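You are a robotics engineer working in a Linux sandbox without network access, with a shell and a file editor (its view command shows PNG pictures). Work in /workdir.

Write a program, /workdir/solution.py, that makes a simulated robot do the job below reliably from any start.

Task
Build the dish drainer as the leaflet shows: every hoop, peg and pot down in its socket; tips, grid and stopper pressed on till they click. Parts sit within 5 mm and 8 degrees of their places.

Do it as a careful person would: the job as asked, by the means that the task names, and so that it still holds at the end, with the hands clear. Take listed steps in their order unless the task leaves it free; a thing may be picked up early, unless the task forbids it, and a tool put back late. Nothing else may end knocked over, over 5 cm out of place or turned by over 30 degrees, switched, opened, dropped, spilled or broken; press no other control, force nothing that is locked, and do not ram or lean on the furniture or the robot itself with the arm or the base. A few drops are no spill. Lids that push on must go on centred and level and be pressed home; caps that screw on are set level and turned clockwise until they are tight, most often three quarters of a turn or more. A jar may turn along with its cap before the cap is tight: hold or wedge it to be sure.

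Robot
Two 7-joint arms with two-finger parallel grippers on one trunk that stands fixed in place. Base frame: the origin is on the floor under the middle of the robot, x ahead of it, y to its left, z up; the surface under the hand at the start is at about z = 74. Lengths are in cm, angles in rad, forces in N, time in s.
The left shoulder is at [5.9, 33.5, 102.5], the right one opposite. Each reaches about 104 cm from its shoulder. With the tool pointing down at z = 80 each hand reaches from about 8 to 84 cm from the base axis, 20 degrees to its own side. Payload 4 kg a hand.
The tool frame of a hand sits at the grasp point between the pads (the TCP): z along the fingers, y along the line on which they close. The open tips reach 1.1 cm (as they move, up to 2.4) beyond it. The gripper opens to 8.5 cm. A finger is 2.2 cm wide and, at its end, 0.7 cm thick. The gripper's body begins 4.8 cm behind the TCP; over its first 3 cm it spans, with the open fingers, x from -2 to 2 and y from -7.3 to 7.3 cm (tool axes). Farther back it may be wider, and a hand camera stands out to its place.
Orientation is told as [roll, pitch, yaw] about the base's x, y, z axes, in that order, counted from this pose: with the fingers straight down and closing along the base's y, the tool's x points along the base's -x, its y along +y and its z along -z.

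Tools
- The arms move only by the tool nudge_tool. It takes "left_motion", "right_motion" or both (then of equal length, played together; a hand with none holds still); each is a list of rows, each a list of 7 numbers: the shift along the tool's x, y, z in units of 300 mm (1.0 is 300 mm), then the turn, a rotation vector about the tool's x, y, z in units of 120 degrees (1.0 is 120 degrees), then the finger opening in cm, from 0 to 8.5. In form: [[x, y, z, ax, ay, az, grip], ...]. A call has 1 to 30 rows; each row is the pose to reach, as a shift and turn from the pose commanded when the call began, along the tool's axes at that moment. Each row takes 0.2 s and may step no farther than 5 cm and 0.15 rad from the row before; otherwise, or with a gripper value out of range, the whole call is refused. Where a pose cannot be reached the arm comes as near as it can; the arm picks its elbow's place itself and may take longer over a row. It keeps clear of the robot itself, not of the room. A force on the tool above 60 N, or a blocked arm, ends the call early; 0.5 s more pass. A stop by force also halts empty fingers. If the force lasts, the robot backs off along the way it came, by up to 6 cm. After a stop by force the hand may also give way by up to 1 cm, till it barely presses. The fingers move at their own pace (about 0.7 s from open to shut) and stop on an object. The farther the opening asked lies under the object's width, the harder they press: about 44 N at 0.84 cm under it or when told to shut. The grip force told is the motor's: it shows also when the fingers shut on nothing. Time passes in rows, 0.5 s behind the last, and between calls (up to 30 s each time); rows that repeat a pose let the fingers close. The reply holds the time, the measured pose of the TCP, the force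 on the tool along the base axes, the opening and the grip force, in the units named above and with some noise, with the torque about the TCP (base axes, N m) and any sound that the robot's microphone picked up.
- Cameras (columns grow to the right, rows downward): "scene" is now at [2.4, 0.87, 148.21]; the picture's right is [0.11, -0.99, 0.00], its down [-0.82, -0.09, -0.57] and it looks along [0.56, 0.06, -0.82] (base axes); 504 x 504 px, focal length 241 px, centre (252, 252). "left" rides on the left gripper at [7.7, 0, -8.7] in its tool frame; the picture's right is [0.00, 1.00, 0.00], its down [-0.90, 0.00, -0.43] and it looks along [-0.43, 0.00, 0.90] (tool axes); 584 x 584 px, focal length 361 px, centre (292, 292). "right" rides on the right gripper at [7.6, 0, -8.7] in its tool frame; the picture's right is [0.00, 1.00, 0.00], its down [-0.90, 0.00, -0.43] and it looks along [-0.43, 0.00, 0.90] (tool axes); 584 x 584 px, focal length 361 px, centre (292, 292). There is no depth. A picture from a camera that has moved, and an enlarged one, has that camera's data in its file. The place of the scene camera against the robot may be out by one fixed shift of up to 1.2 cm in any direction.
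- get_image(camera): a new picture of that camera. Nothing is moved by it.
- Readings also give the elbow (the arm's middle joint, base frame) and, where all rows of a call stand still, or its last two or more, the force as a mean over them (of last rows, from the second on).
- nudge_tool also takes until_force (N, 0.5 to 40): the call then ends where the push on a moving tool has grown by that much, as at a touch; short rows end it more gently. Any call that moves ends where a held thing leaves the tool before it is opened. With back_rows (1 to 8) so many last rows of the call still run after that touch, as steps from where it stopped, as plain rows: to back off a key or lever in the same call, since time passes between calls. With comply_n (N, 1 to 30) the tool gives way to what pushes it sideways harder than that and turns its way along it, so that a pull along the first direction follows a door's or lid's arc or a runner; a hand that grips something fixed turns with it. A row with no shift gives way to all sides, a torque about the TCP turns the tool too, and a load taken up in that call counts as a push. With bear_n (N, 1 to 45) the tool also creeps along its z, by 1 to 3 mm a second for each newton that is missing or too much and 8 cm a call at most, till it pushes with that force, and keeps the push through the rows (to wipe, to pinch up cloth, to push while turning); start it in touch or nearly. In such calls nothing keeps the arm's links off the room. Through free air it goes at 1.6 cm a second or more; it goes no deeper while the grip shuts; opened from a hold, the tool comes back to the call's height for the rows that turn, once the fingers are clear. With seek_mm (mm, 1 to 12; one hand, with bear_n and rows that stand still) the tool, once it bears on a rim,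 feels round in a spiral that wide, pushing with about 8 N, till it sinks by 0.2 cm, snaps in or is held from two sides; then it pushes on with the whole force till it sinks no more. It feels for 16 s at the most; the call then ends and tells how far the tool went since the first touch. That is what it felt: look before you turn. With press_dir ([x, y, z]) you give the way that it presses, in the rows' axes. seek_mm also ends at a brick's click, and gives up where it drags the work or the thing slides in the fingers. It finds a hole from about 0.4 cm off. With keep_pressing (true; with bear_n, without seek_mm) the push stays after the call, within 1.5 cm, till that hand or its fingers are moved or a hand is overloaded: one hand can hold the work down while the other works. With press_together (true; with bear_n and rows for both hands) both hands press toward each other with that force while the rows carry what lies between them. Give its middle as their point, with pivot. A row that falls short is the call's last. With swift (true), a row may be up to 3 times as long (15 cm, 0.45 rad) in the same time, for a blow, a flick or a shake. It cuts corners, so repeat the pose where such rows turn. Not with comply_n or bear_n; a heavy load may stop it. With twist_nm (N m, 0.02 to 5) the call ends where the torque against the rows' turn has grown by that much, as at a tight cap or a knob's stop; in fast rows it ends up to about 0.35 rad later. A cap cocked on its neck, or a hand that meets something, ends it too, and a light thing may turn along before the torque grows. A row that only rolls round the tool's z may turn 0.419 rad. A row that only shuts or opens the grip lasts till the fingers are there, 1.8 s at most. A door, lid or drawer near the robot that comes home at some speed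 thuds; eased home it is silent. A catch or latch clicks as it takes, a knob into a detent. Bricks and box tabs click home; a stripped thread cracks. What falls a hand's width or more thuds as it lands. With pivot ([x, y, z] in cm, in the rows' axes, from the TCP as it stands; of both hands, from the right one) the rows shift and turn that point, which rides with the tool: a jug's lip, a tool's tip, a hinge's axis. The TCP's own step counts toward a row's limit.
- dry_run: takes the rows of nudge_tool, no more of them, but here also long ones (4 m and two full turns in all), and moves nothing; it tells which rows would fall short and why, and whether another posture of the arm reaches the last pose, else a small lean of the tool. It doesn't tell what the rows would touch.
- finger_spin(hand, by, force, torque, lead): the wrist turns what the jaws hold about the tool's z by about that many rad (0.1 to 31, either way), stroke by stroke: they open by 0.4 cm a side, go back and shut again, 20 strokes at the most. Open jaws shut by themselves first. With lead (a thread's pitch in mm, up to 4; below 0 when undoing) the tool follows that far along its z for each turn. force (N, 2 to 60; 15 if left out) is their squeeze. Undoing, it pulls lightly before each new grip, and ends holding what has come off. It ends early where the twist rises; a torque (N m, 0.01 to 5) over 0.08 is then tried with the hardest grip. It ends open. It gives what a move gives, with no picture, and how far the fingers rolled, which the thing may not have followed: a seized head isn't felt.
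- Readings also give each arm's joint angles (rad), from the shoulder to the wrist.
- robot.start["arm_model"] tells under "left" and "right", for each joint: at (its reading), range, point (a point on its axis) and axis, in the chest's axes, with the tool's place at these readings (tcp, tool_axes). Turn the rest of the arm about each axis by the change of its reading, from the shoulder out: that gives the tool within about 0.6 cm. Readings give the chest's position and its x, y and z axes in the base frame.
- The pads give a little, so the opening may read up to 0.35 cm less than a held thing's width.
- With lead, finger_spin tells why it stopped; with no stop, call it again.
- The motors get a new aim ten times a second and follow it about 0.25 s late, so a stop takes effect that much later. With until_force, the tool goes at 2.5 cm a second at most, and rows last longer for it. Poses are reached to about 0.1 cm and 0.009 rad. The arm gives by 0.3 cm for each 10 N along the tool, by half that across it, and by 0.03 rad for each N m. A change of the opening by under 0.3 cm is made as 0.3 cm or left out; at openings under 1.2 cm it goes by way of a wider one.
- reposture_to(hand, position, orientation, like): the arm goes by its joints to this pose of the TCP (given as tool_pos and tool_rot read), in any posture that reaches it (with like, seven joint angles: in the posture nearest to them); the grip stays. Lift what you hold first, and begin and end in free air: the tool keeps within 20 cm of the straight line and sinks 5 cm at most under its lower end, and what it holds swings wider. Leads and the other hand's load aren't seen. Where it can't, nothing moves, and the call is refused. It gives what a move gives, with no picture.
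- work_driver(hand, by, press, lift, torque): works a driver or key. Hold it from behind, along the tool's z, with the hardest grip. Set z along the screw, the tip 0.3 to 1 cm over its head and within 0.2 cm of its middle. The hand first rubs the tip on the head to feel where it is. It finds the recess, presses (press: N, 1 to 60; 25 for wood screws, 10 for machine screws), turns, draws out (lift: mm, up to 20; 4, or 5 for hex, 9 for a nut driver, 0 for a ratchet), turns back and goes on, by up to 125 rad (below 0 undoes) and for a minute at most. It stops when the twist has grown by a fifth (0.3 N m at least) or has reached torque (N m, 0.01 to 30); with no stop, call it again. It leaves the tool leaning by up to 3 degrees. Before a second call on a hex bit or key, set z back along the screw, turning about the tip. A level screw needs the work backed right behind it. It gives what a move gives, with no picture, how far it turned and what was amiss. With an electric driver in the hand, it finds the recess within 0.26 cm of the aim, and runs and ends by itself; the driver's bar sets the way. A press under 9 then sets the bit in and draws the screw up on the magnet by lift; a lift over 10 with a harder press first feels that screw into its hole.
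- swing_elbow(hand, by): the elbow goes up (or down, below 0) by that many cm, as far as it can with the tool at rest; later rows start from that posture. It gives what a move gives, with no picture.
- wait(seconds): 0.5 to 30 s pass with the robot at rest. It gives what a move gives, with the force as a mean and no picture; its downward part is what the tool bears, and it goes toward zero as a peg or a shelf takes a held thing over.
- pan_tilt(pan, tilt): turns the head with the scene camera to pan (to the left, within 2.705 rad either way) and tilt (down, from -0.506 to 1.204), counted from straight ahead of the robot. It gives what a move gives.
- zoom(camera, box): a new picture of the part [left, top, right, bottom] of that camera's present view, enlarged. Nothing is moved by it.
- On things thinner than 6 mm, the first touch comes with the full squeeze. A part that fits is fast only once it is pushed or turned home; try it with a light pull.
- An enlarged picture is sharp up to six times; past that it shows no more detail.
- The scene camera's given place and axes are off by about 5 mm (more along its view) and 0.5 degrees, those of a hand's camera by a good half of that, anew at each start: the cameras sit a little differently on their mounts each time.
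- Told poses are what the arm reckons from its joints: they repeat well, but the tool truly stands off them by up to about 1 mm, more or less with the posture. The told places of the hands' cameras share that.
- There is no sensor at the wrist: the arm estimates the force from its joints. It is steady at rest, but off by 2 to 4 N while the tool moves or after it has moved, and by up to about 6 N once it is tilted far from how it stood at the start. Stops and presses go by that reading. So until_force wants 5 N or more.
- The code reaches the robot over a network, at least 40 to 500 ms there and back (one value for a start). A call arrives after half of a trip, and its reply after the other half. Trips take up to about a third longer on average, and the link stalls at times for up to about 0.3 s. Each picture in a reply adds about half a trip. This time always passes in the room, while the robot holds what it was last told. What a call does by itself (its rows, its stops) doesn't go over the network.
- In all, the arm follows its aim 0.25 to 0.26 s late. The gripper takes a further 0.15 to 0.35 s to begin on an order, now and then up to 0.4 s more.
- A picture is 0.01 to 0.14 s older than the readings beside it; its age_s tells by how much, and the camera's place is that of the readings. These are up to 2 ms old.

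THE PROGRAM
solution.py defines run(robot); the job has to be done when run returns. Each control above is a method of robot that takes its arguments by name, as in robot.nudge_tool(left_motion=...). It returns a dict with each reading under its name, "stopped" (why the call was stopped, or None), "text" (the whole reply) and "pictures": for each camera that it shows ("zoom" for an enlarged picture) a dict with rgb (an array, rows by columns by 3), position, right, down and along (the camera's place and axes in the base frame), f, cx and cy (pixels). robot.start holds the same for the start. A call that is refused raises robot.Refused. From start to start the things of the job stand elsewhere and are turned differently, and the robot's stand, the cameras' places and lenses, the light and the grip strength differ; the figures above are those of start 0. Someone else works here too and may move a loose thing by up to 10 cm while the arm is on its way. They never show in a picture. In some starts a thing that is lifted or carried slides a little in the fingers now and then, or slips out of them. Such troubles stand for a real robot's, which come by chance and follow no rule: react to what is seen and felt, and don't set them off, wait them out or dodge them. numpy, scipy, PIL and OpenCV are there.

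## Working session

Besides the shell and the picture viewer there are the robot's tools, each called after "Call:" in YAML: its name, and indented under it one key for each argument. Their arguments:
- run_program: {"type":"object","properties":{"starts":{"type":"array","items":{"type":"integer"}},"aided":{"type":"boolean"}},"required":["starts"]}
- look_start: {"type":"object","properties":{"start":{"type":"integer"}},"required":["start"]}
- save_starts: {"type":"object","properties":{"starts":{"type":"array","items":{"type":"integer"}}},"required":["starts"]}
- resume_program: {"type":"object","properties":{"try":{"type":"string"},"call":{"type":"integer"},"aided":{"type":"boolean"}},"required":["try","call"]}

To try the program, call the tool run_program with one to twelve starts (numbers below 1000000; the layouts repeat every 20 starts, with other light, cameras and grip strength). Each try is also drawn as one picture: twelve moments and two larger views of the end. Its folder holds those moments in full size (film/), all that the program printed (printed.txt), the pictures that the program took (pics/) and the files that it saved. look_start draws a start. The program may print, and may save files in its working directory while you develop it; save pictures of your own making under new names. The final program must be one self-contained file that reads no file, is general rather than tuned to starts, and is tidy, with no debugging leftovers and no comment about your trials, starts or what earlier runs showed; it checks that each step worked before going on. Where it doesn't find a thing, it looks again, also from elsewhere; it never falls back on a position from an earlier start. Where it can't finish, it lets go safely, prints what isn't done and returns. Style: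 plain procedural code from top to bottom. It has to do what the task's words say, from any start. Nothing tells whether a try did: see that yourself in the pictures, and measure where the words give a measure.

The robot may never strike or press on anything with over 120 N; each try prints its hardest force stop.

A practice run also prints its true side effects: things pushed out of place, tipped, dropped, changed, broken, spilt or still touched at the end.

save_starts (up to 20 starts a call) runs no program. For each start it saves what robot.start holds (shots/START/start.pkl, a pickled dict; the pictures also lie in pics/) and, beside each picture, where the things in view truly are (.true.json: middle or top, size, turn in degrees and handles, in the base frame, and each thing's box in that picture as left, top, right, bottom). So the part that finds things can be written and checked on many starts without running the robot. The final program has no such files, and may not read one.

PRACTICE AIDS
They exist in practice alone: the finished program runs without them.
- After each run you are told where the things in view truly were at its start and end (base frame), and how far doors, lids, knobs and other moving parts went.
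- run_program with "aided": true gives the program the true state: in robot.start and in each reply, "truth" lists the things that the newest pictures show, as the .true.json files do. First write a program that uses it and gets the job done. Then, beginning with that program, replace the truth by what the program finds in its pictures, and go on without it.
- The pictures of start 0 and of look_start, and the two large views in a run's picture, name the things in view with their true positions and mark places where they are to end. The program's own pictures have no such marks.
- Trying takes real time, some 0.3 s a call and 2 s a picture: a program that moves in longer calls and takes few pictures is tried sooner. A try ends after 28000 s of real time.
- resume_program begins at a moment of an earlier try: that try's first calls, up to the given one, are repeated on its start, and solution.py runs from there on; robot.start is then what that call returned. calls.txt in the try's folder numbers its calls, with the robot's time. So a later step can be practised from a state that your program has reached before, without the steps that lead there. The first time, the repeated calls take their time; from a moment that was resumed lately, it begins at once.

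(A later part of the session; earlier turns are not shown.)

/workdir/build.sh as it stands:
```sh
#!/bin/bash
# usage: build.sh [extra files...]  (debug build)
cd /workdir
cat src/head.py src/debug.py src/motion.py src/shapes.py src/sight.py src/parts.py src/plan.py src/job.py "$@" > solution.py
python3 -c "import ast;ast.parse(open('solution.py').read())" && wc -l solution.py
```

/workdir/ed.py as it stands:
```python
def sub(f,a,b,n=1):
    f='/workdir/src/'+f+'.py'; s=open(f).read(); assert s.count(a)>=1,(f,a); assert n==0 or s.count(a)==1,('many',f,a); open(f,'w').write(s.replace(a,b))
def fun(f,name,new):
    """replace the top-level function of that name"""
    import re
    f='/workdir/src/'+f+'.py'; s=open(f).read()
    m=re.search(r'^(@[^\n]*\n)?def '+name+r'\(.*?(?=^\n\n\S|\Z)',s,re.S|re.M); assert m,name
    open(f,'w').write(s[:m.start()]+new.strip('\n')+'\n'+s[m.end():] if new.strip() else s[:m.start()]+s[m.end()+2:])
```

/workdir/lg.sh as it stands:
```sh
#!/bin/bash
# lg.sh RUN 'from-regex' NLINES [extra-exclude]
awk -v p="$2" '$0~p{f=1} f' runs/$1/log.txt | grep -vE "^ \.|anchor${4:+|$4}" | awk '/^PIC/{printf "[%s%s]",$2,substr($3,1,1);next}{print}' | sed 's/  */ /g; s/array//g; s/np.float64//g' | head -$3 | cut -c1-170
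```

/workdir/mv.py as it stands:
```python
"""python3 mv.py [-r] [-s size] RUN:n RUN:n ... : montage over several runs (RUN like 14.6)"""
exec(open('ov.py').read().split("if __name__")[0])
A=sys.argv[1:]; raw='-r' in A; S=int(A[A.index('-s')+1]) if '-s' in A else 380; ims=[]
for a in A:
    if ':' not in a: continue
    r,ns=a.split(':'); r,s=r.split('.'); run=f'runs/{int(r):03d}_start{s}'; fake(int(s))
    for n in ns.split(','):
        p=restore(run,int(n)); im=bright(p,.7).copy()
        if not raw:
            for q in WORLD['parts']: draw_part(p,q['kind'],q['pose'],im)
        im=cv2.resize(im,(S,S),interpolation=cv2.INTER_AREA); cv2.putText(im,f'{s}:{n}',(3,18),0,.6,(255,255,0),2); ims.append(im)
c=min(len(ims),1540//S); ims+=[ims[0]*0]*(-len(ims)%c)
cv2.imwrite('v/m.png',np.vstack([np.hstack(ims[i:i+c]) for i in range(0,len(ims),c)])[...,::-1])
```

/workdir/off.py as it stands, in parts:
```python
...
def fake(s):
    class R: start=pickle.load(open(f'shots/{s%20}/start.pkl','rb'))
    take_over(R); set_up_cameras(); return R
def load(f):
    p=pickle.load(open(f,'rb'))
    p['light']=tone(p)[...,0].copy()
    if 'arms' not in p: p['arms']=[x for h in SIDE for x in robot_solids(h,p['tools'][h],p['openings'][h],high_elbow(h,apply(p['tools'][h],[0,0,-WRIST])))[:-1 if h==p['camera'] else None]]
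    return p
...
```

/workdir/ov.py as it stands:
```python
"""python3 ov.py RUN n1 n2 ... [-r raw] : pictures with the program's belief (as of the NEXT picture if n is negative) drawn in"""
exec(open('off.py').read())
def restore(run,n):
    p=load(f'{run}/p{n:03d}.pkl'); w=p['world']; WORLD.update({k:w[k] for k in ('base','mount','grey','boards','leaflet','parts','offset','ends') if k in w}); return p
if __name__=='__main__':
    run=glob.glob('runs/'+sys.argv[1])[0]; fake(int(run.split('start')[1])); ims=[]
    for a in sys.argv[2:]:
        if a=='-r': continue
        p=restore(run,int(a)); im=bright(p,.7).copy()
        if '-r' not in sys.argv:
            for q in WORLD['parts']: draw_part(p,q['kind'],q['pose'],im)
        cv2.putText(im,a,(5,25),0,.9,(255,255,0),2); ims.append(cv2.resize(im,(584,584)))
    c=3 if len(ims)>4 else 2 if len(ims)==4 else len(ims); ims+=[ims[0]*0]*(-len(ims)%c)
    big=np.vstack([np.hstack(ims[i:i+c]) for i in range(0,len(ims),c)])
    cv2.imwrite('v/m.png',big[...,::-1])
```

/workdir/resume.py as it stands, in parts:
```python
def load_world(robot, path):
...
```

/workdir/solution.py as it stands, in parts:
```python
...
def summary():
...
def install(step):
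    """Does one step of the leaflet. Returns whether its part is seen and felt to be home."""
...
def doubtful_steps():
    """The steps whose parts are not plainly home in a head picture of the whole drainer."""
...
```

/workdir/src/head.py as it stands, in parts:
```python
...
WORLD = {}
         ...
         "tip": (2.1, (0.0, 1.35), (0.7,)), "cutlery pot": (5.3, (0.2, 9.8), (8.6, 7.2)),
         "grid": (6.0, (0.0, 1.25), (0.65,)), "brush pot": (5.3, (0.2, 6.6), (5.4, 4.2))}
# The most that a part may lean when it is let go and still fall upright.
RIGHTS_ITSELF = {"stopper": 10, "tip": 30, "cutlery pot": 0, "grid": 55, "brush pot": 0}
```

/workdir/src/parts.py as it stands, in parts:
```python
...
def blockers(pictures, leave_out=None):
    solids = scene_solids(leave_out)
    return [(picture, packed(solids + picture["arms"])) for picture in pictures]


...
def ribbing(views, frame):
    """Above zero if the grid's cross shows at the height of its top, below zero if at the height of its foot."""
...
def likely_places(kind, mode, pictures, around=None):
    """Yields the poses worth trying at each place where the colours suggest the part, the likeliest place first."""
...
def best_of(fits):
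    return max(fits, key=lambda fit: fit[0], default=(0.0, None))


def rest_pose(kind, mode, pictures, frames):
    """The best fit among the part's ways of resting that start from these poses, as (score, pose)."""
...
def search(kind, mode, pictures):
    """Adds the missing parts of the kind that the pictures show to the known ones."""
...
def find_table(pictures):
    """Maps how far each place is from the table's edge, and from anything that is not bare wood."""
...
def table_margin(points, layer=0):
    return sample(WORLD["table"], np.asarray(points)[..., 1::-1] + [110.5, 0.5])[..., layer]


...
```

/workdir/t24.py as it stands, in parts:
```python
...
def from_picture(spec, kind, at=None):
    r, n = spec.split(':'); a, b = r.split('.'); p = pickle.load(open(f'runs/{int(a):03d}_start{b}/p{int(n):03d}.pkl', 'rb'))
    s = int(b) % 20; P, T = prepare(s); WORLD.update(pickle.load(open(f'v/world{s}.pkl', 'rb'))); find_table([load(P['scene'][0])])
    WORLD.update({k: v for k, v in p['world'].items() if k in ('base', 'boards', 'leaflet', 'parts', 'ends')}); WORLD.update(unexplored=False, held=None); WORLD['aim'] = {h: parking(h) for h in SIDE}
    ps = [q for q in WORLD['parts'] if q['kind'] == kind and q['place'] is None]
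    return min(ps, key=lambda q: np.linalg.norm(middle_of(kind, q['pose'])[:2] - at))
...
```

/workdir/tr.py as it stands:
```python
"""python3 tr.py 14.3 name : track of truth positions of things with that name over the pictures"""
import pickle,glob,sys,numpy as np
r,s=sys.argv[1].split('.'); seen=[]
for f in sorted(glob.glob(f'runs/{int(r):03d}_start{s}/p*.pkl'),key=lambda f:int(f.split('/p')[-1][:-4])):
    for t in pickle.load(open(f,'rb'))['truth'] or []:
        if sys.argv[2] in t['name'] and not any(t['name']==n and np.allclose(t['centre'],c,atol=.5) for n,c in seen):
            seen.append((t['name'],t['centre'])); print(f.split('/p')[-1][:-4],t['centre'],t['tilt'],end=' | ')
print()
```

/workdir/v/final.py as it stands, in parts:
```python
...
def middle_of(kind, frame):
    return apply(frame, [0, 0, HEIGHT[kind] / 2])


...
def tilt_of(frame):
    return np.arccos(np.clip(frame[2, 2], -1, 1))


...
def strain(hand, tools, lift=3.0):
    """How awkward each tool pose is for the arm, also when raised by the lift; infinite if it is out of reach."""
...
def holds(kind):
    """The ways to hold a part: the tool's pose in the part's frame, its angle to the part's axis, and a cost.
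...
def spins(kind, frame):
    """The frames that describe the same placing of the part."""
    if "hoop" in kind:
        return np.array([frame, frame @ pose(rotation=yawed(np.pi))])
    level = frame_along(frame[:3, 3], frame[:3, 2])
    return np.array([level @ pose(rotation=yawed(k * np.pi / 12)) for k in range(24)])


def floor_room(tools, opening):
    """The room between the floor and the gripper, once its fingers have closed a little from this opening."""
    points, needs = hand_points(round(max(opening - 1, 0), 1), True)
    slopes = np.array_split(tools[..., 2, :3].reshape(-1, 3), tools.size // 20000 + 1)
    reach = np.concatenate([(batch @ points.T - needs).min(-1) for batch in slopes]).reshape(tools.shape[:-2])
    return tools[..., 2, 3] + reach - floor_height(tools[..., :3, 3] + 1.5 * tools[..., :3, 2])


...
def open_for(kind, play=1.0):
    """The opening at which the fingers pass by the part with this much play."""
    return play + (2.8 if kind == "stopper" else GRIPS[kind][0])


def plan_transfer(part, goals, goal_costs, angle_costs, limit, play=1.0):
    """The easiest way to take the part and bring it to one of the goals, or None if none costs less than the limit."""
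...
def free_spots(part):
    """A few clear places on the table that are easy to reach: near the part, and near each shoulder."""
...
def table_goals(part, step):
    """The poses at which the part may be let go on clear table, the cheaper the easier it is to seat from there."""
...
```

```bash
cd /workdir && cat > t30.py <<'EOF'
"""ribbing on all 'examined grid' events"""
exec(open('ov.py').read().split("if __name__")[0])
import re
out=[]
for run in sorted(glob.glob('runs/019*')+glob.glob('runs/02[018]*')):
    L=open(run+'/log.txt').read().split('\n'); pics_=[]
    for l in L:
        if l.startswith('PIC'): pics_.append(int(l.split()[1]))
        if l.startswith('examined grid'):
            m=re.search(r'\] \[ *([-\d.]+) +([-\d.]+) +([-\d.]+) *\] (\d+) T .* tilt \d+/([\d.]+)',l)
            if not m or not os.path.exists(f'{run}/p{pics_[-1]:03d}.pkl'): continue
            fake(int(run.split('start')[1]))
            ps=[restore(run,n) for n in pics_[-3:]]
            WORLD['parts']=[q for q in WORLD['parts'] if q['kind']!='grid']; WORLD['ghosts']=[]
            WORLD['table']=np.full((100,220,2),20,np.float32)
            mid=np.array(m.groups()[:3],float)
            fits=[]
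            for mode in ('resting','anyhow'):
                if mode=='resting' or best_of(fits)[0]<.75:
                    for frames in itertools.islice(likely_places('grid',mode,ps,mid),1): fits.append(rest_pose('grid',mode,ps[:2],frames))
            s,f=best_of(fits)
            if f is None: print(run,'none'); continue
            r=ribbing(blockers(ps[:2]),f)
            t=round(np.degrees(tilt_of(f))); tt=float(m.group(5))
            out.append((run[5:],pics_[-1],round(s,2),round(float(r),2),t,tt))
print(len(out),'events'); 
for o in out:
    if o[3]<0.95 or abs(o[4]-o[5])>5 or o[5]>10: print(o)
EOF
timeout 570 python3 t30.py 2>&1 | tail -40
```

```text
79 events
('019_start54', 191, np.float64(0.92), 1.0, 14, 13.0)
('020_start63', 192, np.float64(0.88), 1.0, 18, 16.0)
('020_start65', 321, np.float64(0.9), 1.0, 13, 12.0)
('020_start66', 176, np.float64(0.97), 1.0, 15, 14.0)
('021_start105', 140, np.float64(0.91), 1.0, 14, 12.0)
('021_start106', 120, np.float64(0.99), 1.0, 15, 14.0)
('021_start109', 136, np.float64(0.7), 0.78, 0, 0.0)
('021_start110', 245, np.float64(-0.02), 0.0, 0, 11.0)
('021_start110', 248, np.float64(0.33), 0.0, 89, 11.0)
('021_start110', 251, np.float64(0.3), 0.41, 93, 11.0)
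('021_start110', 254, np.float64(0.26), 0.1, 64, 11.0)
('021_start110', 257, np.float64(0.63), 0.0, 88, 11.0)
('021_start110', 262, np.float64(0.0), 0.16, 0, 11.0)
('021_start110', 265, np.float64(0.01), 0.09, 0, 11.0)
('021_start110', 270, np.float64(0.28), 0.07, 46, 11.0)
('021_start110', 273, np.float64(0.22), -0.03, 54, 11.0)
('021_start110', 278, np.float64(0.27), 0.11, 92, 11.0)
('021_start110', 281, np.float64(0.61), 0.21, 107, 11.0)
('021_start110', 284, np.float64(0.23), 0.0, 58, 11.0)
('021_start110', 289, np.float64(0.39), 0.0, 43, 11.0)
('021_start110', 292, np.float64(0.31), 0.0, 42, 11.0)
('021_start110', 297, np.float64(0.42), 0.0, 49, 11.0)
('021_start110', 300, np.float64(0.32), 0.0, 41, 11.0)
('021_start110', 305, np.float64(0.42), 0.0, 47, 11.0)
('021_start110', 308, np.float64(0.33), 0.02, 41, 11.0)
('021_start110', 321, np.float64(-0.02), -0.1, 90, 11.0)
('021_start110', 324, np.float64(-0.02), 0.03, 90, 11.0)
('021_start110', 327, np.float64(0.27), 0.24, 81, 11.0)
('028_start114', 149, np.float64(0.88), 1.0, 14, 13.0)
('028_start130', 160, np.float64(0.81), 1.0, 15, 14.0)
('028_start130', 164, np.float64(0.93), 1.0, 180, 14.0)
('028_start130', 167, np.float64(0.91), 1.0, 180, 14.0)
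('028_start130', 230, np.float64(0.98), 1.0, 180, 180.0)
('028_start130', 254, np.float64(0.97), 1.0, 180, 179.0)
('028_start130', 278, np.float64(0.97), 1.0, 180, 180.0)
```

```bash
cd /workdir && cat t22.py | cut -c1-260
```

```text
"""dropped part at random place -> is there a chain of ways?  python3 t22.py 'range(20)' [seed]"""
exec(open('off.py').read())
import io,copy
LOG=io.StringIO()
reachable=lambda h,w:True
def settle(k,F):
    tl=np.degrees(tilt_of(F)); rest=0 if tl<=RIGHTS_ITSELF.get(k,0)+5 else min(RESTS[k],key=lambda r:abs(r-tl)); c=middle_of(k,F)
    R=turn(unit(np.cross(UP,F[:3,2]))*np.radians(rest-tl))@F[:3,:3]
    return resting(k,R,c,floor_height(c[None])[0])
def chain(part,step):
    out=[]
    for det in range(7):
        WORLD['shunned']=[]; w=choose_way(part,step,det)
        if w is None: return out+['NOWAY']
        out.append(f"{'d' if w['detour'] else 's'}{w['cost']:.0f}")
        if not w['detour']: return out
        part['pose']=settle(part['kind'],w['goal'])
    return out+['LONG']
if __name__=='__main__':
  seed=int(sys.argv[2]) if len(sys.argv)>2 else 0
  for s in eval(sys.argv[1]):
    rng=np.random.default_rng(s+100*seed)
    P,T=prepare(s); W=pickle.load(open(f'v/world{s}.pkl','rb')); WORLD.update(W); find_table([load(P['scene'][0])]); WORLD.update(unexplored=False,ends=(min(WORLD['ends'][0],-77.),100.)); WORLD['aim']={h:parking(h) for h in SIDE}
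    for step in SEATS:
        k=step[0]; part=next(p for p in WORLD['parts'] if p['kind']==k and p['place'] is None)
        if rng.random()<.5:
            a,b=middle_of(k,part['pose']),seat_pose(step)[:3,3]; pack=packed(scene_solids(part))
            for _ in range(999):
                c=a+rng.random()*(b-a)+[*rng.normal(0,5,2),0]; R=yawed(rng.uniform(0,7))@turn([0,np.radians(rng.choice(RESTS[k][1:] or [0])),0]); fl=floor_height(c[None])[0]; G=resting(k,R,c,fl)
                if table_margin(c[None])[0]>3 and distances(pack,apply(G,SURFACE[k])).min()>-.05: break
            part['pose']=G; t0=time.time(); state=copy.deepcopy({x:WORLD[x] for x in ('base','boards','leaflet','parts','table','ends')}); out=chain(part,step)
            print(s,step,'floor',round(fl-74,1),'tilt',round(np.degrees(tilt_of(G))),c[:2].round(),' '.join(out),f'{time.time()-t0:.0f}s',flush=True)
            if out[-1] in ('NOWAY','LONG'): pickle.dump((s,step,state),open(f'v/noway_{s}_{k.replace(" ","")}{step[1]}_{seed}.pkl','wb'))
        part.update(place=step,pose=seat_pose(step))
```

```bash
cd /workdir && sed -e 's/if rng.random()<.5:/if k=="grid":/' -e 's/^import io,copy/import io,copy\nRIGHTS_ITSELF["grid"]=int(os.environ.get("RI",55))/' -e "s/out.append(f\"{'d' if w\['detour'\] else 's'}{w\['cost'\]:.0f}\")/out.append(f\"{'d' if w['detour'] else 's'}{w['cost']:.0f}>{np.degrees(tilt_of(w['goal'])):.0f}(lean {np.degrees(np.arccos(-w['grasp'][2,2])):.0f},{np.degrees(np.arccos(-w['end'][2,2])):.0f})\")/" t22.py > t31.py && (RI=55 timeout 280 python3 t31.py 'range(0,20,3)'; RI=65 timeout 280 python3 t31.py 'range(0,20,3)') 2>&1 | cut -c1-220
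```

```text
0 ('grid', 0) floor 0.8 tilt 180 [ 39. -21.] d12>180(lean 0,0) d12>180(lean 0,0) d12>180(lean 0,0) d12>180(lean 0,0) d12>180(lean 0,0) d12>180(lean 0,0) d12>180(lean 0,0) LONG 1s
3 ('grid', 0) floor 0.8 tilt 180 [ 32. -34.] d14>165(lean 20,35) d12>180(lean 0,0) d12>180(lean 0,0) d12>180(lean 0,0) d12>180(lean 0,0) d12>180(lean 0,0) d12>180(lean 0,0) LONG 1s
6 ('grid', 0) floor 0.8 tilt 180 [ 63. -22.] d12>180(lean 0,0) d12>180(lean 0,0) d12>180(lean 0,0) d12>180(lean 0,0) d12>180(lean 0,0) d12>180(lean 0,0) d12>180(lean 0,0) LONG 1s
9 ('grid', 0) floor 0.8 tilt 180 [49. -9.] d12>180(lean 0,0) d12>180(lean 0,0) d12>180(lean 0,0) d12>180(lean 0,0) d12>180(lean 0,0) d12>180(lean 0,0) d12>180(lean 0,0) LONG 1s
12 ('grid', 0) floor 0.8 tilt 180 [ 61. -26.] d12>180(lean 0,0) d12>180(lean 0,0) d12>180(lean 0,0) d12>180(lean 0,0) d12>180(lean 0,0) d12>180(lean 0,0) d12>180(lean 0,0) LONG 1s
15 ('grid', 0) floor 0.8 tilt 180 [ 50. -21.] d12>180(lean 0,0) d12>180(lean 0,0) d12>180(lean 0,0) d12>180(lean 0,0) d12>180(lean 0,0) d12>180(lean 0,0) d12>180(lean 0,0) LONG 1s
18 ('grid', 0) floor 0.0 tilt 180 [ 44. -14.] d12>180(lean 0,0) d12>180(lean 0,0) d12>180(lean 0,0) d12>180(lean 0,0) d12>180(lean 0,0) d12>180(lean 0,0) d12>180(lean 0,0) LONG 1s
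0 ('grid', 0) floor 0.8 tilt 180 [ 39. -21.] d12>180(lean 0,0) d12>180(lean 0,0) d12>180(lean 0,0) d12>180(lean 0,0) d12>180(lean 0,0) d12>180(lean 0,0) d12>180(lean 0,0) LONG 1s
3 ('grid', 0) floor 0.8 tilt 180 [ 32. -34.] d14>165(lean 20,35) d12>180(lean 0,0) d12>180(lean 0,0) d12>180(lean 0,0) d12>180(lean 0,0) d12>180(lean 0,0) d12>180(lean 0,0) LONG 1s
6 ('grid', 0) floor 0.8 tilt 180 [ 63. -22.] d12>180(lean 0,0) d12>180(lean 0,0) d12>180(lean 0,0) d12>180(lean 0,0) d12>180(lean 0,0) d12>180(lean 0,0) d12>180(lean 0,0) LONG 1s
9 ('grid', 0) floor 0.8 tilt 180 [49. -9.] d12>180(lean 0,0) d12>180(lean 0,0) d12>180(lean 0,0) d12>180(lean 0,0) d12>180(lean 0,0) d12>180(lean 0,0) d12>180(lean 0,0) LONG 1s
12 ('grid', 0) floor 0.8 tilt 180 [ 61. -26.] d12>180(lean 0,0) d12>180(lean 0,0) d12>180(lean 0,0) d12>180(lean 0,0) d12>180(lean 0,0) d12>180(lean 0,0) d12>180(lean 0,0) LONG 1s
15 ('grid', 0) floor 0.8 tilt 180 [ 50. -21.] d12>180(lean 0,0) d12>180(lean 0,0) d12>180(lean 0,0) d12>180(lean 0,0) d12>180(lean 0,0) d12>180(lean 0,0) d12>180(lean 0,0) LONG 1s
18 ('grid', 0) floor 0.0 tilt 180 [ 44. -14.] d12>180(lean 0,0) d12>180(lean 0,0) d12>180(lean 0,0) d12>180(lean 0,0) d12>180(lean 0,0) d12>180(lean 0,0) d12>180(lean 0,0) LONG 1s
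```

```bash
cd /workdir && (RI=70 timeout 280 python3 t31.py 'range(0,20,2)'; RI=75 timeout 280 python3 t31.py 'range(0,20,4)') 2>&1 | cut -c1-160
```

```text
0 ('grid', 0) floor 0.8 tilt 180 [ 39. -21.] d7>70(lean 60,50) s2>0(lean 0,0) 0s
2 ('grid', 0) floor 0.8 tilt 180 [ 44. -26.] d7>70(lean 60,50) s4>0(lean 10,10) 0s
4 ('grid', 0) floor 0.8 tilt 180 [ 46. -18.] d7>70(lean 60,50) s4>0(lean 10,10) 0s
6 ('grid', 0) floor 0.8 tilt 180 [ 63. -22.] d7>70(lean 60,50) s4>0(lean 20,20) 0s
8 ('grid', 0) floor 0.8 tilt 180 [ 50. -34.] d7>70(lean 60,50) s2>0(lean 0,0) 0s
10 ('grid', 0) floor 0.8 tilt 180 [ 57. -24.] d7>70(lean 60,50) s1>0(lean 0,0) 0s
12 ('grid', 0) floor 0.8 tilt 180 [ 61. -26.] d7>70(lean 60,50) s2>0(lean 0,0) 0s
14 ('grid', 0) floor 0.8 tilt 180 [ 44. -12.] d7>70(lean 60,50) s2>0(lean 0,0) 0s
16 ('grid', 0) floor 0.8 tilt 180 [ 45. -35.] d7>70(lean 60,50) s3>0(lean 0,0) 0s
18 ('grid', 0) floor 0.0 tilt 180 [ 44. -14.] d8>70(lean 40,70) s3>0(lean 10,10) 0s
0 ('grid', 0) floor 0.8 tilt 180 [ 39. -21.] d7>70(lean 60,50) s2>0(lean 0,0) 0s
4 ('grid', 0) floor 0.8 tilt 180 [ 46. -18.] d7>70(lean 60,50) s4>0(lean 10,10) 0s
8 ('grid', 0) floor 0.8 tilt 180 [ 50. -34.] d7>75(lean 40,65) s2>0(lean 0,0) 0s
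12 ('grid', 0) floor 0.8 tilt 180 [ 61. -26.] d7>70(lean 60,50) s2>0(lean 0,0) 0s
16 ('grid', 0) floor 0.8 tilt 180 [ 45. -35.] d7>70(lean 60,50) s3>0(lean 0,0) 0s
```

```bash
cd /workdir && python3 - <<'EOF'
from ed import *
sub('head','"grid": 55, "brush pot": 0}','"grid": 70, "brush pot": 0}')
EOF
cat resume.py x2.py; grep -n "PIC 162" -B6 -A3 runs/028_start130/log.txt | cut -c1-90; head -3 runs/028_start130/calls.txt
```

```text
def load_world(robot, path):
    pictures = {c: robot.get_image(camera=c)["pictures"][c] for c in ("scene", "left", "right")}
    start = dict(robot.wait(seconds=0.5)); start["pictures"] = pictures; start['truth'] = []; robot.start = start
    take_over(robot); set_up_cameras()
    w = pickle.load(open(path, 'rb'))['world']
    WORLD.update({k: w[k] for k in ('base', 'mount', 'grey', 'boards', 'leaflet', 'offset', 'parts')})
    WORLD['head'] = snapshot('scene'); find_table([WORLD['head']]); WORLD.update(ends=w['ends'], unexplored=False)
    WORLD['aim'] = {h: tool_pose(h) for h in SIDE}; WORLD['opening'] = {h: float(np.clip(reading(h, 'opening'), 0, 8.5)) for h in SIDE}
    return w

CAP = 1300
def run(robot):
    robot.nudge_tool(right_motion=[[0, 0, 0, 0, 0, 0, 6.6]] * 2); robot.nudge_tool(right_motion=[[0, 0, dz / 30, 0, 0, 0, 6.6] for dz in (-1, -2.33, -3.67, -5)])
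    load_world(robot, '/workdir/runs/021_start110/p225.pkl'); WORLD['busy'] = 'right'
    print(install(('grid', 0)), install(('brush pot', 0)), doubtful_steps()); summary()
717- . 799.1 r [ 41.99 -64.39  76.93] e [-0.01 -0.02 -0.02] [5. 4. 4.] F [-1.4, -0.1, 0.8]
718- . 800.6 r [ 41.99 -64.39  76.91] e [-0.01 -0.01 -0.04] [-5.  2. -5.] F [-0.8, -1.6, 0
719- . 802.1 r [ 42.   -64.38  81.99] e [ 0.   -0.    0.05] [-2.  1. -6.] F [-0.2, -1.1, 0
720-== ('grid', 0) 2 802.1
721- . 804.8 r [ 38.2  -65.84  88.98] e [-0.04 -0.01  0.  ] [-2. -5.  3.] F [-0.8, 0.2, 0.
722- . 807.2 r [ 34.96 -67.1   95.1 ] e [-0.    0.   -0.03] [-4. -2. -1.] F [0.4, 0.2, 0.7
723:PIC 162 right
724-  elbow right [10.21  7.6   2.81] [9.53 6.85 2.43] 1.4 [ 0.01 -0.01 -0.02] 
725- . 811.0 r [ 43.2  -63.24  94.27] e [ 0.02 -0.04  0.04] [ 2.  1. -1.] F [-2.8, 0.1, 0.
726-  elbow right [ 5.13 11.26  3.06] [1.93 3.27 0.38] 2.0 [-0.02  0.04 -0.02] 
1 3.5 s nudge_tool
2 6.8 s nudge_tool
3 9.2 s swing_elbow
```

```bash
cd /workdir && grep -E " 80[0-9]\.[0-9] s" runs/028_start130/calls.txt; cat > x3.py <<'EOF'

CAP = 1500
def run(robot):
    load_world(robot, '/workdir/runs/028_start130/p162.pkl'); WORLD['busy'] = 'right'
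    print(install(('grid', 0)), install(('brush pot', 0)), doubtful_steps()); summary()
EOF
./build.sh resume.py x3.py; python3 -c "import ast;ast.parse(open('solution.py').read())"
```

```text
507 800.6 s nudge_tool
508 802.1 s nudge_tool
509 804.8 s nudge_tool
510 807.2 s nudge_tool
511 807.4 s zoom
512 808.6 s swing_elbow
2352 solution.py
```

Call:
resume_program:
  try: "028_start130"
  call: 508
  aided: true

```text
start 130: the program ran to its end; ended at 1097 s after 174 calls; force stops 0; side effects: none; picture: runs/029_start130/film.png
truly, at the start (base frame, cm): drainer base middle [52.8, -1.7, 75.3], turned -90.0 degrees; tall hoop middle [46.0, 36.0, 80.6], turned -90.0 degrees; tall hoop middle [61.0, 36.0, 80.6], turned -90.0 degrees; tall hoop middle [46.0, 28.5, 80.6], turned -90.0 degrees; low hoop middle [61.0, 28.5, 78.9], turned -90.0 degrees; low hoop middle [46.0, 21.0, 78.9], turned -90.0 degrees; low hoop middle [61.0, 21.0, 78.9], turned -90.0 degrees; glass peg middle [42.0, -34.5, 80.2], turned -90.0 degrees; glass peg middle [48.2, -34.5, 80.2], turned -90.0 degrees; glass peg middle [54.4, -34.5, 80.2], turned -90.0 degrees; cutlery pot middle [71.8, -38.7, 79.3], turned -101.0 degrees; brush pot middle [67.7, -30.1, 78.1], turned -54.0 degrees; peg tip middle [58.5, -30.2, 75.7], turned -163.0 degrees; peg tip middle [56.9, -22.9, 75.7], turned 2.0 degrees; peg tip middle [51.2, -19.3, 74.9], turned -164.0 degrees; cutlery grid middle [53.6, -44.8, 75.4], turned -164.0 degrees
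truly, at the end (base frame, cm): 
False True [('grid', 0)]
```

```bash
cd /workdir; ./lg.sh 029_start130 "== .'grid', 0. 0" 70 'fit |elbow|in place' | cut -c1-200; python3 tr.py 29.130 'cutlery grid'
```

```text
== ('grid', 0) 0 804.3
[2r][3r][4s]examined grid [0.03] [ 41.89 -66.58 74.62] 0 
hunt grid [ 41.99 -66.02 76.93]
 straighten right [-1.61 0.69 -1.57 1.43 -2.44 -1.67 2.98]
[5s][6s][7s][8s][9s][10s][11s][12s][13s][14s]base [0.1, 0.2] 1
[15l][16l][17s]examined grid [0.03, 0.03, 0.22, 0.22] [49.5 66.95 76.57] 49 
[18l][19l][20s]examined grid [0.02, 0.04, 0.13, 0.22, 0.26] [49.56 67. 76.59] 51 
[21r][22r][23l][24l][25s]examined grid [0.02, 0.15, 0.24, 0.33, 0.23] [49.54 66.86 76.4 ] 40 
[26l][27l][28s]examined grid [0.03, 0.08, 0.59, 0.18] [41.07 76.85 77.07] 107 
[29l][30l][31s]examined grid [0.03, 0.09, 0.1, 0.31, 0.31] [40.74 76.61 76.34] 42 
[32l][33l][34l][35l][36s]examined grid [0.02, 0.24, 0.18, 0.29, 0.17] [49.11 66.07 77.03] 87 
[37l][38l][39s]examined grid [0.01, 0.1, 0.03, 0.31, 0.31] [40.43 75.62 76.16] 32 
[40r][41r][42l][43l][44r][45r][46l][47l]hunt grid [ 41.99 -66.02 76.93]
[48s][49s][50s][51s][52s][53s][54s][55s][56s][57s]base [0.11, 0.21] 1
[58r][59r][60r][61r][62r][63r][64l][65l][66r][67r][68l][69l]== ('brush pot', 0) 0 1049.6
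[70r][71r][72s]examined brush pot [0.98, 0.98] [ 67.64 -30.2 78.07] 0 
way ('right', False, 0.1, 'lean', ([0., 0.]), 'to', 0)
[73r]before grasp brush pot [-0.01 0.02 -0.01] 0.9 1.0 
[74s][75r] held brush pot [0.82, 0.76, 0.72] [ 0.05 0.07 -0.03] 0.01 
 correction [-0.04 0.04 0.03] 0.012
 inserted brush pot left -0.02
 clicked False -0.02
== ('brush pot', 0) 1 1091.8
[76s][77r]checked ('brush pot', 0) 0.9 1.21 rise -0.11 
[78s] final ('stopper', 0) 0.88 1.0
 final ('tall hoop', 0) 0.88 0.83
 final ('tall hoop', 1) 0.87 0.86
 final ('tall hoop', 2) 0.85 0.86
 final ('low hoop', 0) 0.89 0.93
 final ('low hoop', 1) 0.87 0.89
 final ('low hoop', 2) 0.89 0.82
 final ('peg', 0) 0.88 0.55
 final ('peg', 1) 0.88 0.55
 final ('peg', 2) 0.88 0.55
 final ('tip', 0) 0.93 1.0
 final ('tip', 1) 0.96 1.0
 final ('tip', 2) 0.95 1.0
 final ('cutlery pot', 0) 0.84 0.68
 final ('grid', 0) 0.0 1.0
 final ('brush pot', 0) 0.87 0.61
[79s][80s]RESULT BAD [] unclicked []
END 1096.0 80 pictures
```

```bash
cd /workdir && python3 mv.py -s 380 29.130:1,2,3,5,9,13,26,78; ls runs/029_start130 | head -20; head -5 runs/029_start130/calls.txt; cat runs/029_start130/printed.txt | head
```

```text
calls.txt
film
film.png
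log.txt
p001.pkl
p002.pkl
p003.pkl
p004.pkl
p005.pkl
p006.pkl
p007.pkl
p008.pkl
p009.pkl
p010.pkl
p011.pkl
p012.pkl
p013.pkl
p014.pkl
p015.pkl
p016.pkl
1 3.5 s nudge_tool
2 6.8 s nudge_tool
3 9.2 s swing_elbow
4 12.8 s nudge_tool
5 16.2 s nudge_tool
False True [('grid', 0)]
```

View /workdir/v/m.png

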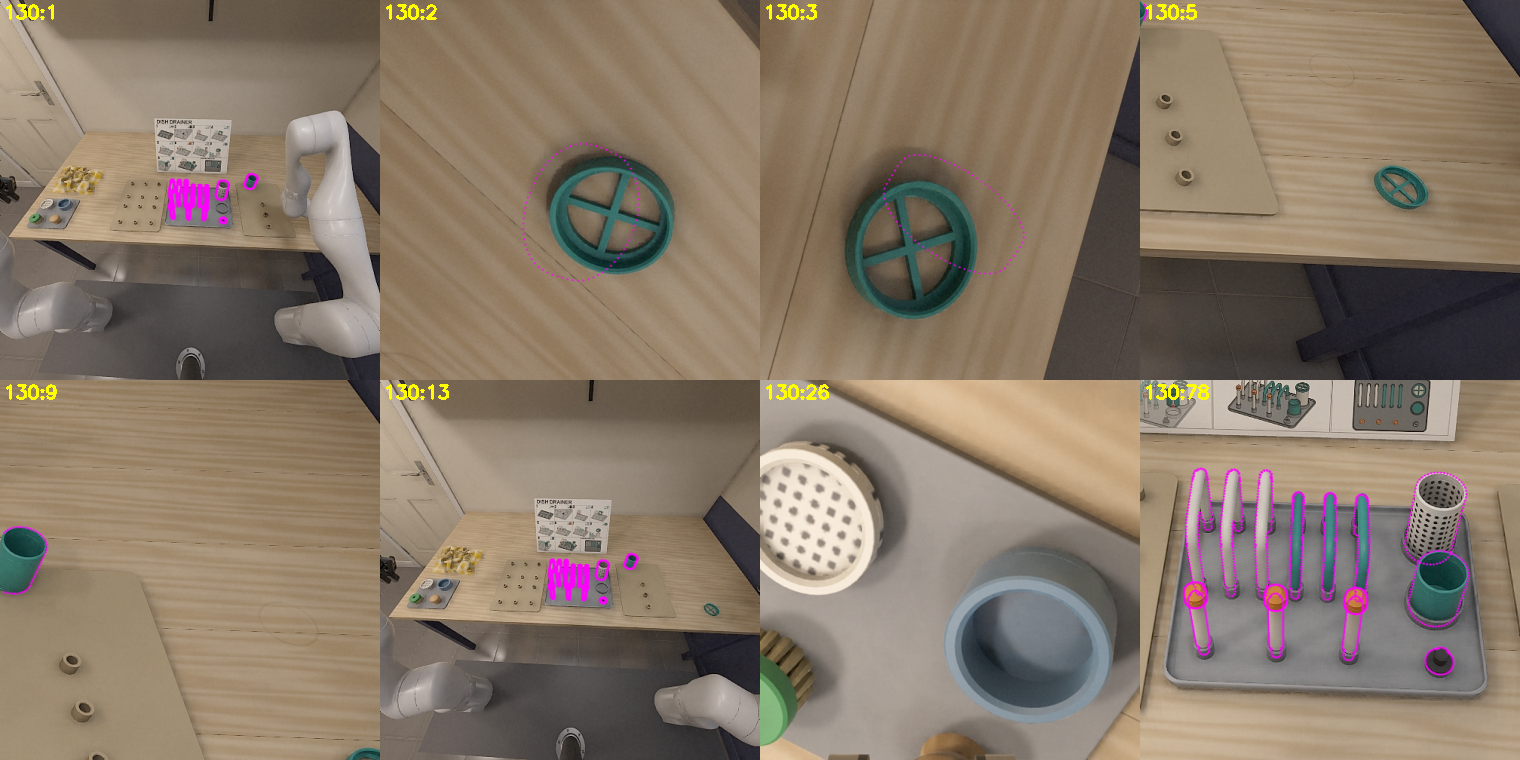

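```bash
cd /workdir && cat > /tmp/c.py <<'EOF'
exec(open('ov.py').read().split("if __name__")[0])
fake(130); p=restore('runs/029_start130',2)
for n in (1,13):
    find_table([load(f'runs/029_start130/p{n:03d}.pkl')]); print(n, table_margin(np.array([[44,-66,74.]])))
EOF
python3 /tmp/c.py; sed -i "s/WORLD\['head'\] = snapshot('scene'); find_table(\[WORLD\['head'\]\]); WORLD.update(ends=w\['ends'\], unexplored=False)/WORLD.update(ends=w['ends'], unexplored=False)/" resume.py; sed -i "s/^    return w$/    park_both(); find_table([turn_head(-0.6), turn_head(0.6), turn_head(0.05)])\n    return w/" resume.py; sed -i "s/; WORLD\['busy'\] = 'right'//" x3.py; ./build.sh resume.py x3.py; cat resume.py | tail -5
```

```text
table ends [-54. 104.]
1 [0.]
table ends [-88. 104.]
13 [12.]
2353 solution.py
    WORLD.update({k: w[k] for k in ('base', 'mount', 'grey', 'boards', 'leaflet', 'offset', 'parts')})
    WORLD.update(ends=w['ends'], unexplored=False)
    WORLD['aim'] = {h: tool_pose(h) for h in SIDE}; WORLD['opening'] = {h: float(np.clip(reading(h, 'opening'), 0, 8.5)) for h in SIDE}
    park_both(); find_table([turn_head(-0.6), turn_head(0.6), turn_head(0.05)])
    return w
```

Call:
resume_program:
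  try: "028_start130"
  call: 508
  aided: true

```text
start 130: the program ran to its end; ended at 1226 s after 276 calls; force stops 0; side effects: none; picture: runs/030_start130/film.png
truly, at the start (base frame, cm): drainer base middle [52.8, -1.7, 75.3], turned -90.0 degrees; tall hoop middle [46.0, 36.0, 80.6], turned -90.0 degrees; tall hoop middle [61.0, 36.0, 80.6], turned -90.0 degrees; tall hoop middle [46.0, 28.5, 80.6], turned -90.0 degrees; low hoop middle [61.0, 28.5, 78.9], turned -90.0 degrees; low hoop middle [46.0, 21.0, 78.9], turned -90.0 degrees; low hoop middle [61.0, 21.0, 78.9], turned -90.0 degrees; glass peg middle [42.0, -34.5, 80.2], turned -90.0 degrees; glass peg middle [48.2, -34.5, 80.2], turned -90.0 degrees; glass peg middle [54.4, -34.5, 80.2], turned -90.0 degrees; cutlery pot middle [71.8, -38.7, 79.3], turned -101.0 degrees; brush pot middle [67.7, -30.1, 78.1], turned -54.0 degrees; peg tip middle [58.5, -30.2, 75.7], turned -163.0 degrees; peg tip middle [56.9, -22.9, 75.7], turned 2.0 degrees; peg tip middle [51.2, -19.3, 74.9], turned -164.0 degrees; cutlery grid middle [53.6, -44.8, 75.4], turned -164.0 degrees
truly, at the end (base frame, cm): drainer base middle [52.8, -1.7, 75.3], turned -90.0 degrees; tall hoop middle [56.8, 5.1, 80.5], turned -90.0 degrees; tall hoop middle [56.7, 8.6, 80.5], turned -90.0 degrees; tall hoop middle [56.8, 12.1, 80.5], turned -90.0 degrees; low hoop middle [56.8, -5.4, 78.8], turned -90.0 degrees; low hoop middle [56.8, -1.9, 78.8], turned -90.0 degrees; low hoop middle [56.8, 1.6, 78.8], turned -90.0 degrees; glass peg middle [44.9, 10.7, 80.1], turned -51.0 degrees; glass peg middle [44.9, 3.2, 80.1], turned -49.0 degrees; glass peg middle [44.9, -4.3, 80.1], turned -47.0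 degrees; cutlery pot middle [59.6, -13.5, 79.6], turned -71.0 degrees; brush pot middle [51.6, -13.5, 78.0], turned -36.0 degrees; peg tip middle [44.9, -4.3, 85.6], turned -131.0 degrees; peg tip middle [44.9, 3.2, 85.6], turned 29.0 degrees; peg tip middle [44.9, 10.7, 85.6], turned -133.0 degrees; cutlery grid middle [52.0, -58.0, 74.6], turned 71.0 degrees
False True [('grid', 0)]
```

```bash
cd /workdir; ./lg.sh 030_start130 "== .'grid', 0. 0" 60 'fit |elbow|in place|final' | cut -c1-160; python3 tr.py 30.130 'cutlery grid'
```

```text
== ('grid', 0) 0 829.1
[4r][5r][6s]examined grid [0.03, 0.97] [ 42.15 -64.17 74.59] 180 
[7r][8r][9s]examined grid [0.96, 0.96] [ 42.09 -64.16 74.58] 180 
way ('right', True, 12.2, 'lean', ([0., 0.]), 'to', 180)
[10r]before grasp grid [ 0.05 0.14 -0.02] 0.53 1.0 
== ('grid', 0) 1 865.6
[11r][12r][13s]examined grid [0.97, 0.97] [ 56.01 -62.1 74.58] 180 T [-0.09 -0.1 -0.02] tilt 180/180
way ('right', True, 12.3, 'lean', ([0., 0.]), 'to', 180)
[14r]before grasp grid [-0.11 0.07 -0.02] 0.61 1.0 T [-0.19 -0.03 -0.04] tilt 180/180
== ('grid', 0) 2 894.4
[15r][16r][17s]examined grid [0.99, 0.99] [ 51.87 -58.27 74.59] 180 T [-4.23 3.73 -0.01] tilt 180/180
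way ('right', True, 12.2, 'lean', ([0., 0.]), 'to', 180)
[18r]before grasp grid [-0.02 0.19 -0.02] 0.54 1.0 T [-4.25 3.91 -0.03] tilt 180/180
== ('grid', 0) 3 917.8
[19r][20r][21s]examined grid [0.97, 0.97] [ 51.83 -58.19 74.58] 180 T [-0.17 -0.19 -0.02] tilt 180/180
way ('right', True, 12.3, 'lean', ([0., 0.]), 'to', 180)
[22r]before grasp grid [ 0. 0.12 -0.02] 0.52 1.0 T [-0.16 -0.08 -0.04] tilt 180/180
== ('grid', 0) 4 941.4
[23r][24r][25s]examined grid [0.98, 0.99] [ 51.8 -58.25 74.58] 180 T [-0.2 -0.25 -0.02] tilt 180/180
way ('right', True, 12.3, 'lean', ([0., 0.]), 'to', 180)
[26r]before grasp grid [ 0. 0.13 -0.02] 0.52 1.0 T [-0.19 -0.13 -0.04] tilt 180/180
== ('grid', 0) 5 965.3
[27r][28r][29s]examined grid [0.99, 0.99] [ 51.87 -58.15 74.59] 180 T [-0.13 -0.15 -0.01] tilt 180/180
way ('right', True, 12.3, 'lean', ([0., 0.]), 'to', 180)
[30r]before grasp grid [ 0.02 0.14 -0.02] 0.53 1.0 T [-0.11 -0.02 -0.04] tilt 180/180
== ('grid', 0) 6 989.3
[31r][32r][33s]examined grid [0.98, 0.98] [ 51.91 -58.14 74.58] 180 T [-0.19 -0.14 -0.02] tilt 180/180
way ('right', True, 12.3, 'lean', ([0., 0.]), 'to', 180)
[34r]before grasp grid [-0.02 0.12 -0.02] 0.54 1.0 T [-0.2 -0.02 -0.04] tilt 180/180
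== ('grid', 0) 7 1013.8
[35r][36r][37s]examined grid [0.98, 0.98] [ 51.9 -58.11 74.58] 180 T [-0.1 -0.21 -0.02] tilt 180/180
way ('right', True, 12.3, 'lean', ([0., 0.]), 'to', 180)
[38r]before grasp grid [-0.02 0.13 -0.02] 0.56 1.0 T [-0.12 -0.08 -0.04] tilt 180/180
== ('grid', 0) 8 1037.3
[39r][40r][41s]examined grid [0.97, 0.97] [ 51.78 -58.23 74.58] 180 T [-0.22 -0.33 -0.02] tilt 180/180
way ('right', True, 12.3, 'lean', ([0., 0.]), 'to', 180)
[42r]before grasp grid [ 0.02 0.11 -0.02] 0.54 1.0 T [-0.2 -0.22 -0.03] tilt 180/180
== ('grid', 0) 9 1061.2
[43r][44r][45s]examined grid [0.98, 0.98] [ 51.81 -58.26 74.58] 180 T [-0.19 -0.16 -0.02] tilt 180/180
way ('right', True, 12.3, 'lean', ([0., 0.]), 'to', 180)
[46r]before grasp grid [ 0.01 0.11 -0.02] 0.54 1.0 T [-0.17 -0.05 -0.04] tilt 180/180
== ('grid', 0) 10 1086.9
[47r][48r][49s]examined grid [0.99, 1.0] [ 51.88 -58.18 74.6 ] 180 T [-0.22 -0.18 0. ] tilt 180/180
way ('right', True, 12.2, 'lean', ([0., 0.]), 'to', 180)
[50r]before grasp grid [ 0.03 0.16 -0.02] 0.54 1.0 T [-0.19 -0.02 -0.02] tilt 180/180
== ('grid', 0) 11 1110.7
[51r][52r][53s]examined grid [0.98, 0.98] [ 51.8 -58.14 74.58] 180 T [-0.3 -0.14 -0.02] tilt 180/180
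way ('right', True, 12.3, 'lean', ([0., 0.]), 'to', 180)
[54r]before grasp grid [ 0.02 0.13 -0.02] 0.56 1.0 T [-0.27 -0.01 -0.04] tilt 180/180
== ('grid', 0) 12 1134.8
[55r][56r][57s]examined grid [0.99, 0.99] [ 51.9 -58.13 74.58] 180 T [-0.2 -0.23 -0.02] tilt 180/180
way ('right', True, 12.3, 'lean', ([0., 0.]), 'to', 180)
[58r]before grasp grid [ 0.01 0.14 -0.02] 0.57 1.0 T [-0.19 -0.09 -0.04] tilt 180/180
== ('grid', 0) 13 1159.0
[59r][60r][61s]examined grid [0.97, 0.97] [ 51.8 -58.22 74.58] 180 T [-0.2 -0.22 -0.02] tilt 180/180
way ('right', True, 12.3, 'lean', ([0., 0.]), 'to', 180)
[62r]before grasp grid [ 0.02 0.13 -0.02] 0.53 1.0 T [-0.18 -0.1 -0.04] tilt 180/180
== ('brush pot', 0) 0 1184.9
[63r][64r][65s]examined brush pot [0.99, 1.0] [ 67.65 -30.2 78.07] 0 T [-0.05 -0.1 -0.03] tilt 0/0
way ('right', False, 0.1, 'lean', ([0., 0.]), 'to', 0)
011 [56.1, -62.0, 74.6] 180 | 019 [52.0, -58.0, 74.6] 180 | 
```

```bash
cd /workdir && cat > t32.py <<'EOF'
exec(open('t24.py').read().split("if __name__ ==")[0])
part=from_picture('30.130:30','grid',(52,-58)); step=('grid',0); print(WORLD['ends'], middle_of('grid',part['pose']))
goals,costs=table_goals(part,step); print(np.array(free_spots(part)))
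tl=np.array([np.degrees(tilt_of(g)) for g in goals]).round()
print({t:round(float(costs[tl==t].min()),1) for t in sorted(set(tl))})
for lim in (70,):
    c=np.where(tl>lim,np.inf,costs); w=plan_transfer(part,goals,c,0.0,40)
    print(lim, w and (w['hand'],w['cost'],np.degrees(np.arccos([-w['grasp'][2,2],-w['end'][2,2]])),np.degrees(tilt_of(w['goal'])),w['end'][:3,3],strain(w['hand'],w['grasp'][None],11),strain(w['hand'],w['end'][None],11)))
grips,ang,hc=holds('grid'); G=spins('grid',part['pose'])[None]@grips[:,None]; fr=floor_room(G,open_for('grid')).max(1)
for a in sorted(set(np.degrees(ang).round())):
    m=np.degrees(ang).round()==a
    if fr[m].max()>-.3 : print(a, round(fr[m].max(),2), end=' | ')
EOF
python3 t32.py 2>&1 | tail -12 | cut -c1-700
```

```text
[-91. 108.] [ 51.87 -58.15  74.59]
[[ 46. -60.  74.]
 [ 50.  52.  74.]
 [ 44. -70.  74.]]
{np.float64(0.0): 0.0, np.float64(5.0): 0.2, np.float64(10.0): 0.5, np.float64(15.0): 0.8, np.float64(20.0): 1.0, np.float64(25.0): 1.2, np.float64(30.0): 1.5, np.float64(35.0): 1.8, np.float64(40.0): 2.0, np.float64(45.0): 2.2, np.float64(50.0): 2.5, np.float64(55.0): 2.8, np.float64(60.0): 3.0, np.float64(65.0): 3.2, np.float64(70.0): 3.5, np.float64(165.0): 10.9, np.float64(180.0): 10.1}
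70 None
-170.0 0.1 | -160.0 0.04 | -150.0 0.0 | -140.0 -0.03 | -130.0 -0.04 | -120.0 -0.04 | 140.0 -0.03 | 150.0 0.0 | 160.0 0.04 | 170.0 0.1 | 180.0 0.16 | 
```

```bash
cd /workdir && python3 - <<'EOF'
from ed import *
sub('head','"grid": (6.0, (0.0, 1.25), (0.65,))','"grid": (6.0, (0.0, 1.25), (0.65, 0.45))')
EOF
python3 t32.py 2>&1 | tail -2 | cut -c1-700; RI=70 timeout 280 python3 t31.py 'range(1,20,3)' | cut -c1-160
```

```text
70 ('right', np.float64(6.643880832730094), array([59.85, 50.  ]), np.float64(70.0), array([ 47.5 , -59.13,  77.53]), array([0.03]), array([0.]))
-170.0 0.3 | -160.0 0.24 | -150.0 0.2 | -140.0 0.17 | -130.0 0.16 | -120.0 0.16 | 140.0 0.17 | 150.0 0.2 | 160.0 0.24 | 170.0 0.3 | 180.0 0.36 | 
1 ('grid', 0) floor 0.8 tilt 180 [ 33. -39.] d8>70(lean 60,50) s2>0(lean 0,0) 1s
4 ('grid', 0) floor 0.8 tilt 180 [ 46. -18.] d6>70(lean 60,50) s4>0(lean 10,10) 0s
7 ('grid', 0) floor 0.8 tilt 180 [ 63. -18.] d7>70(lean 60,50) s2>0(lean 0,0) 2s
10 ('grid', 0) floor 0.8 tilt 180 [ 57. -24.] d6>70(lean 60,50) s1>0(lean 0,0) 0s
13 ('grid', 0) floor 0.8 tilt 180 [ 55. -31.] d6>70(lean 60,50) s3>0(lean 10,10) 0s
16 ('grid', 0) floor 0.8 tilt 180 [ 45. -35.] d6>70(lean 60,50) s3>0(lean 0,0) 0s
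19 ('grid', 0) floor 0.8 tilt 180 [ 40. -18.] d6>70(lean 60,50) s3>0(lean 10,10) 1s
```

```bash
cd /workdir && sed -i 's/CAP = 1500/CAP = 1150/' x3.py && ./build.sh resume.py x3.py
```

```text
2353 solution.py
```

Call:
resume_program:
  try: "028_start130"
  call: 508
  aided: true

```text
start 130: the program ran to its end; ended at 967 s after 101 calls; force stops 0; side effects: none; picture: runs/031_start130/film.png
truly, at the start (base frame, cm): drainer base middle [52.8, -1.7, 75.3], turned -90.0 degrees; tall hoop middle [46.0, 36.0, 80.6], turned -90.0 degrees; tall hoop middle [61.0, 36.0, 80.6], turned -90.0 degrees; tall hoop middle [46.0, 28.5, 80.6], turned -90.0 degrees; low hoop middle [61.0, 28.5, 78.9], turned -90.0 degrees; low hoop middle [46.0, 21.0, 78.9], turned -90.0 degrees; low hoop middle [61.0, 21.0, 78.9], turned -90.0 degrees; glass peg middle [42.0, -34.5, 80.2], turned -90.0 degrees; glass peg middle [48.2, -34.5, 80.2], turned -90.0 degrees; glass peg middle [54.4, -34.5, 80.2], turned -90.0 degrees; cutlery pot middle [71.8, -38.7, 79.3], turned -101.0 degrees; brush pot middle [67.7, -30.1, 78.1], turned -54.0 degrees; peg tip middle [58.5, -30.2, 75.7], turned -163.0 degrees; peg tip middle [56.9, -22.9, 75.7], turned 2.0 degrees; peg tip middle [51.2, -19.3, 74.9], turned -164.0 degrees; cutlery grid middle [53.6, -44.8, 75.4], turned -164.0 degrees
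truly, at the end (base frame, cm): drainer base middle [52.8, -1.7, 75.3], turned -90.0 degrees; tall hoop middle [56.8, 5.1, 80.5], turned -90.0 degrees; tall hoop middle [56.7, 8.6, 80.5], turned -90.0 degrees; tall hoop middle [56.8, 12.1, 80.5], turned -90.0 degrees; low hoop middle [56.8, -5.4, 78.8], turned -90.0 degrees; low hoop middle [56.8, -1.9, 78.8], turned -90.0 degrees; low hoop middle [56.8, 1.6, 78.8], turned -90.0 degrees; glass peg middle [44.9, 10.7, 80.1], turned -51.0 degrees; glass peg middle [44.9, 3.2, 80.1], turned -49.0 degrees; glass peg middle [44.9, -4.3, 80.1], turned -47.0 degrees; cutlery pot middle [59.6, -13.5, 79.6], turned -71.0 degrees; brush pot middle [51.6, -13.5, 78.0], turned -37.0 degrees; peg tip middle [44.9, -4.3, 85.6], turned -131.0 degrees; peg tip middle [44.9, 3.2, 85.6], turned 29.0 degrees; peg tip middle [44.9, 10.7, 85.6], turned -133.0 degrees; cutlery grid middle [59.6, -13.5, 84.3], turned 144.0 degrees
True True []
```

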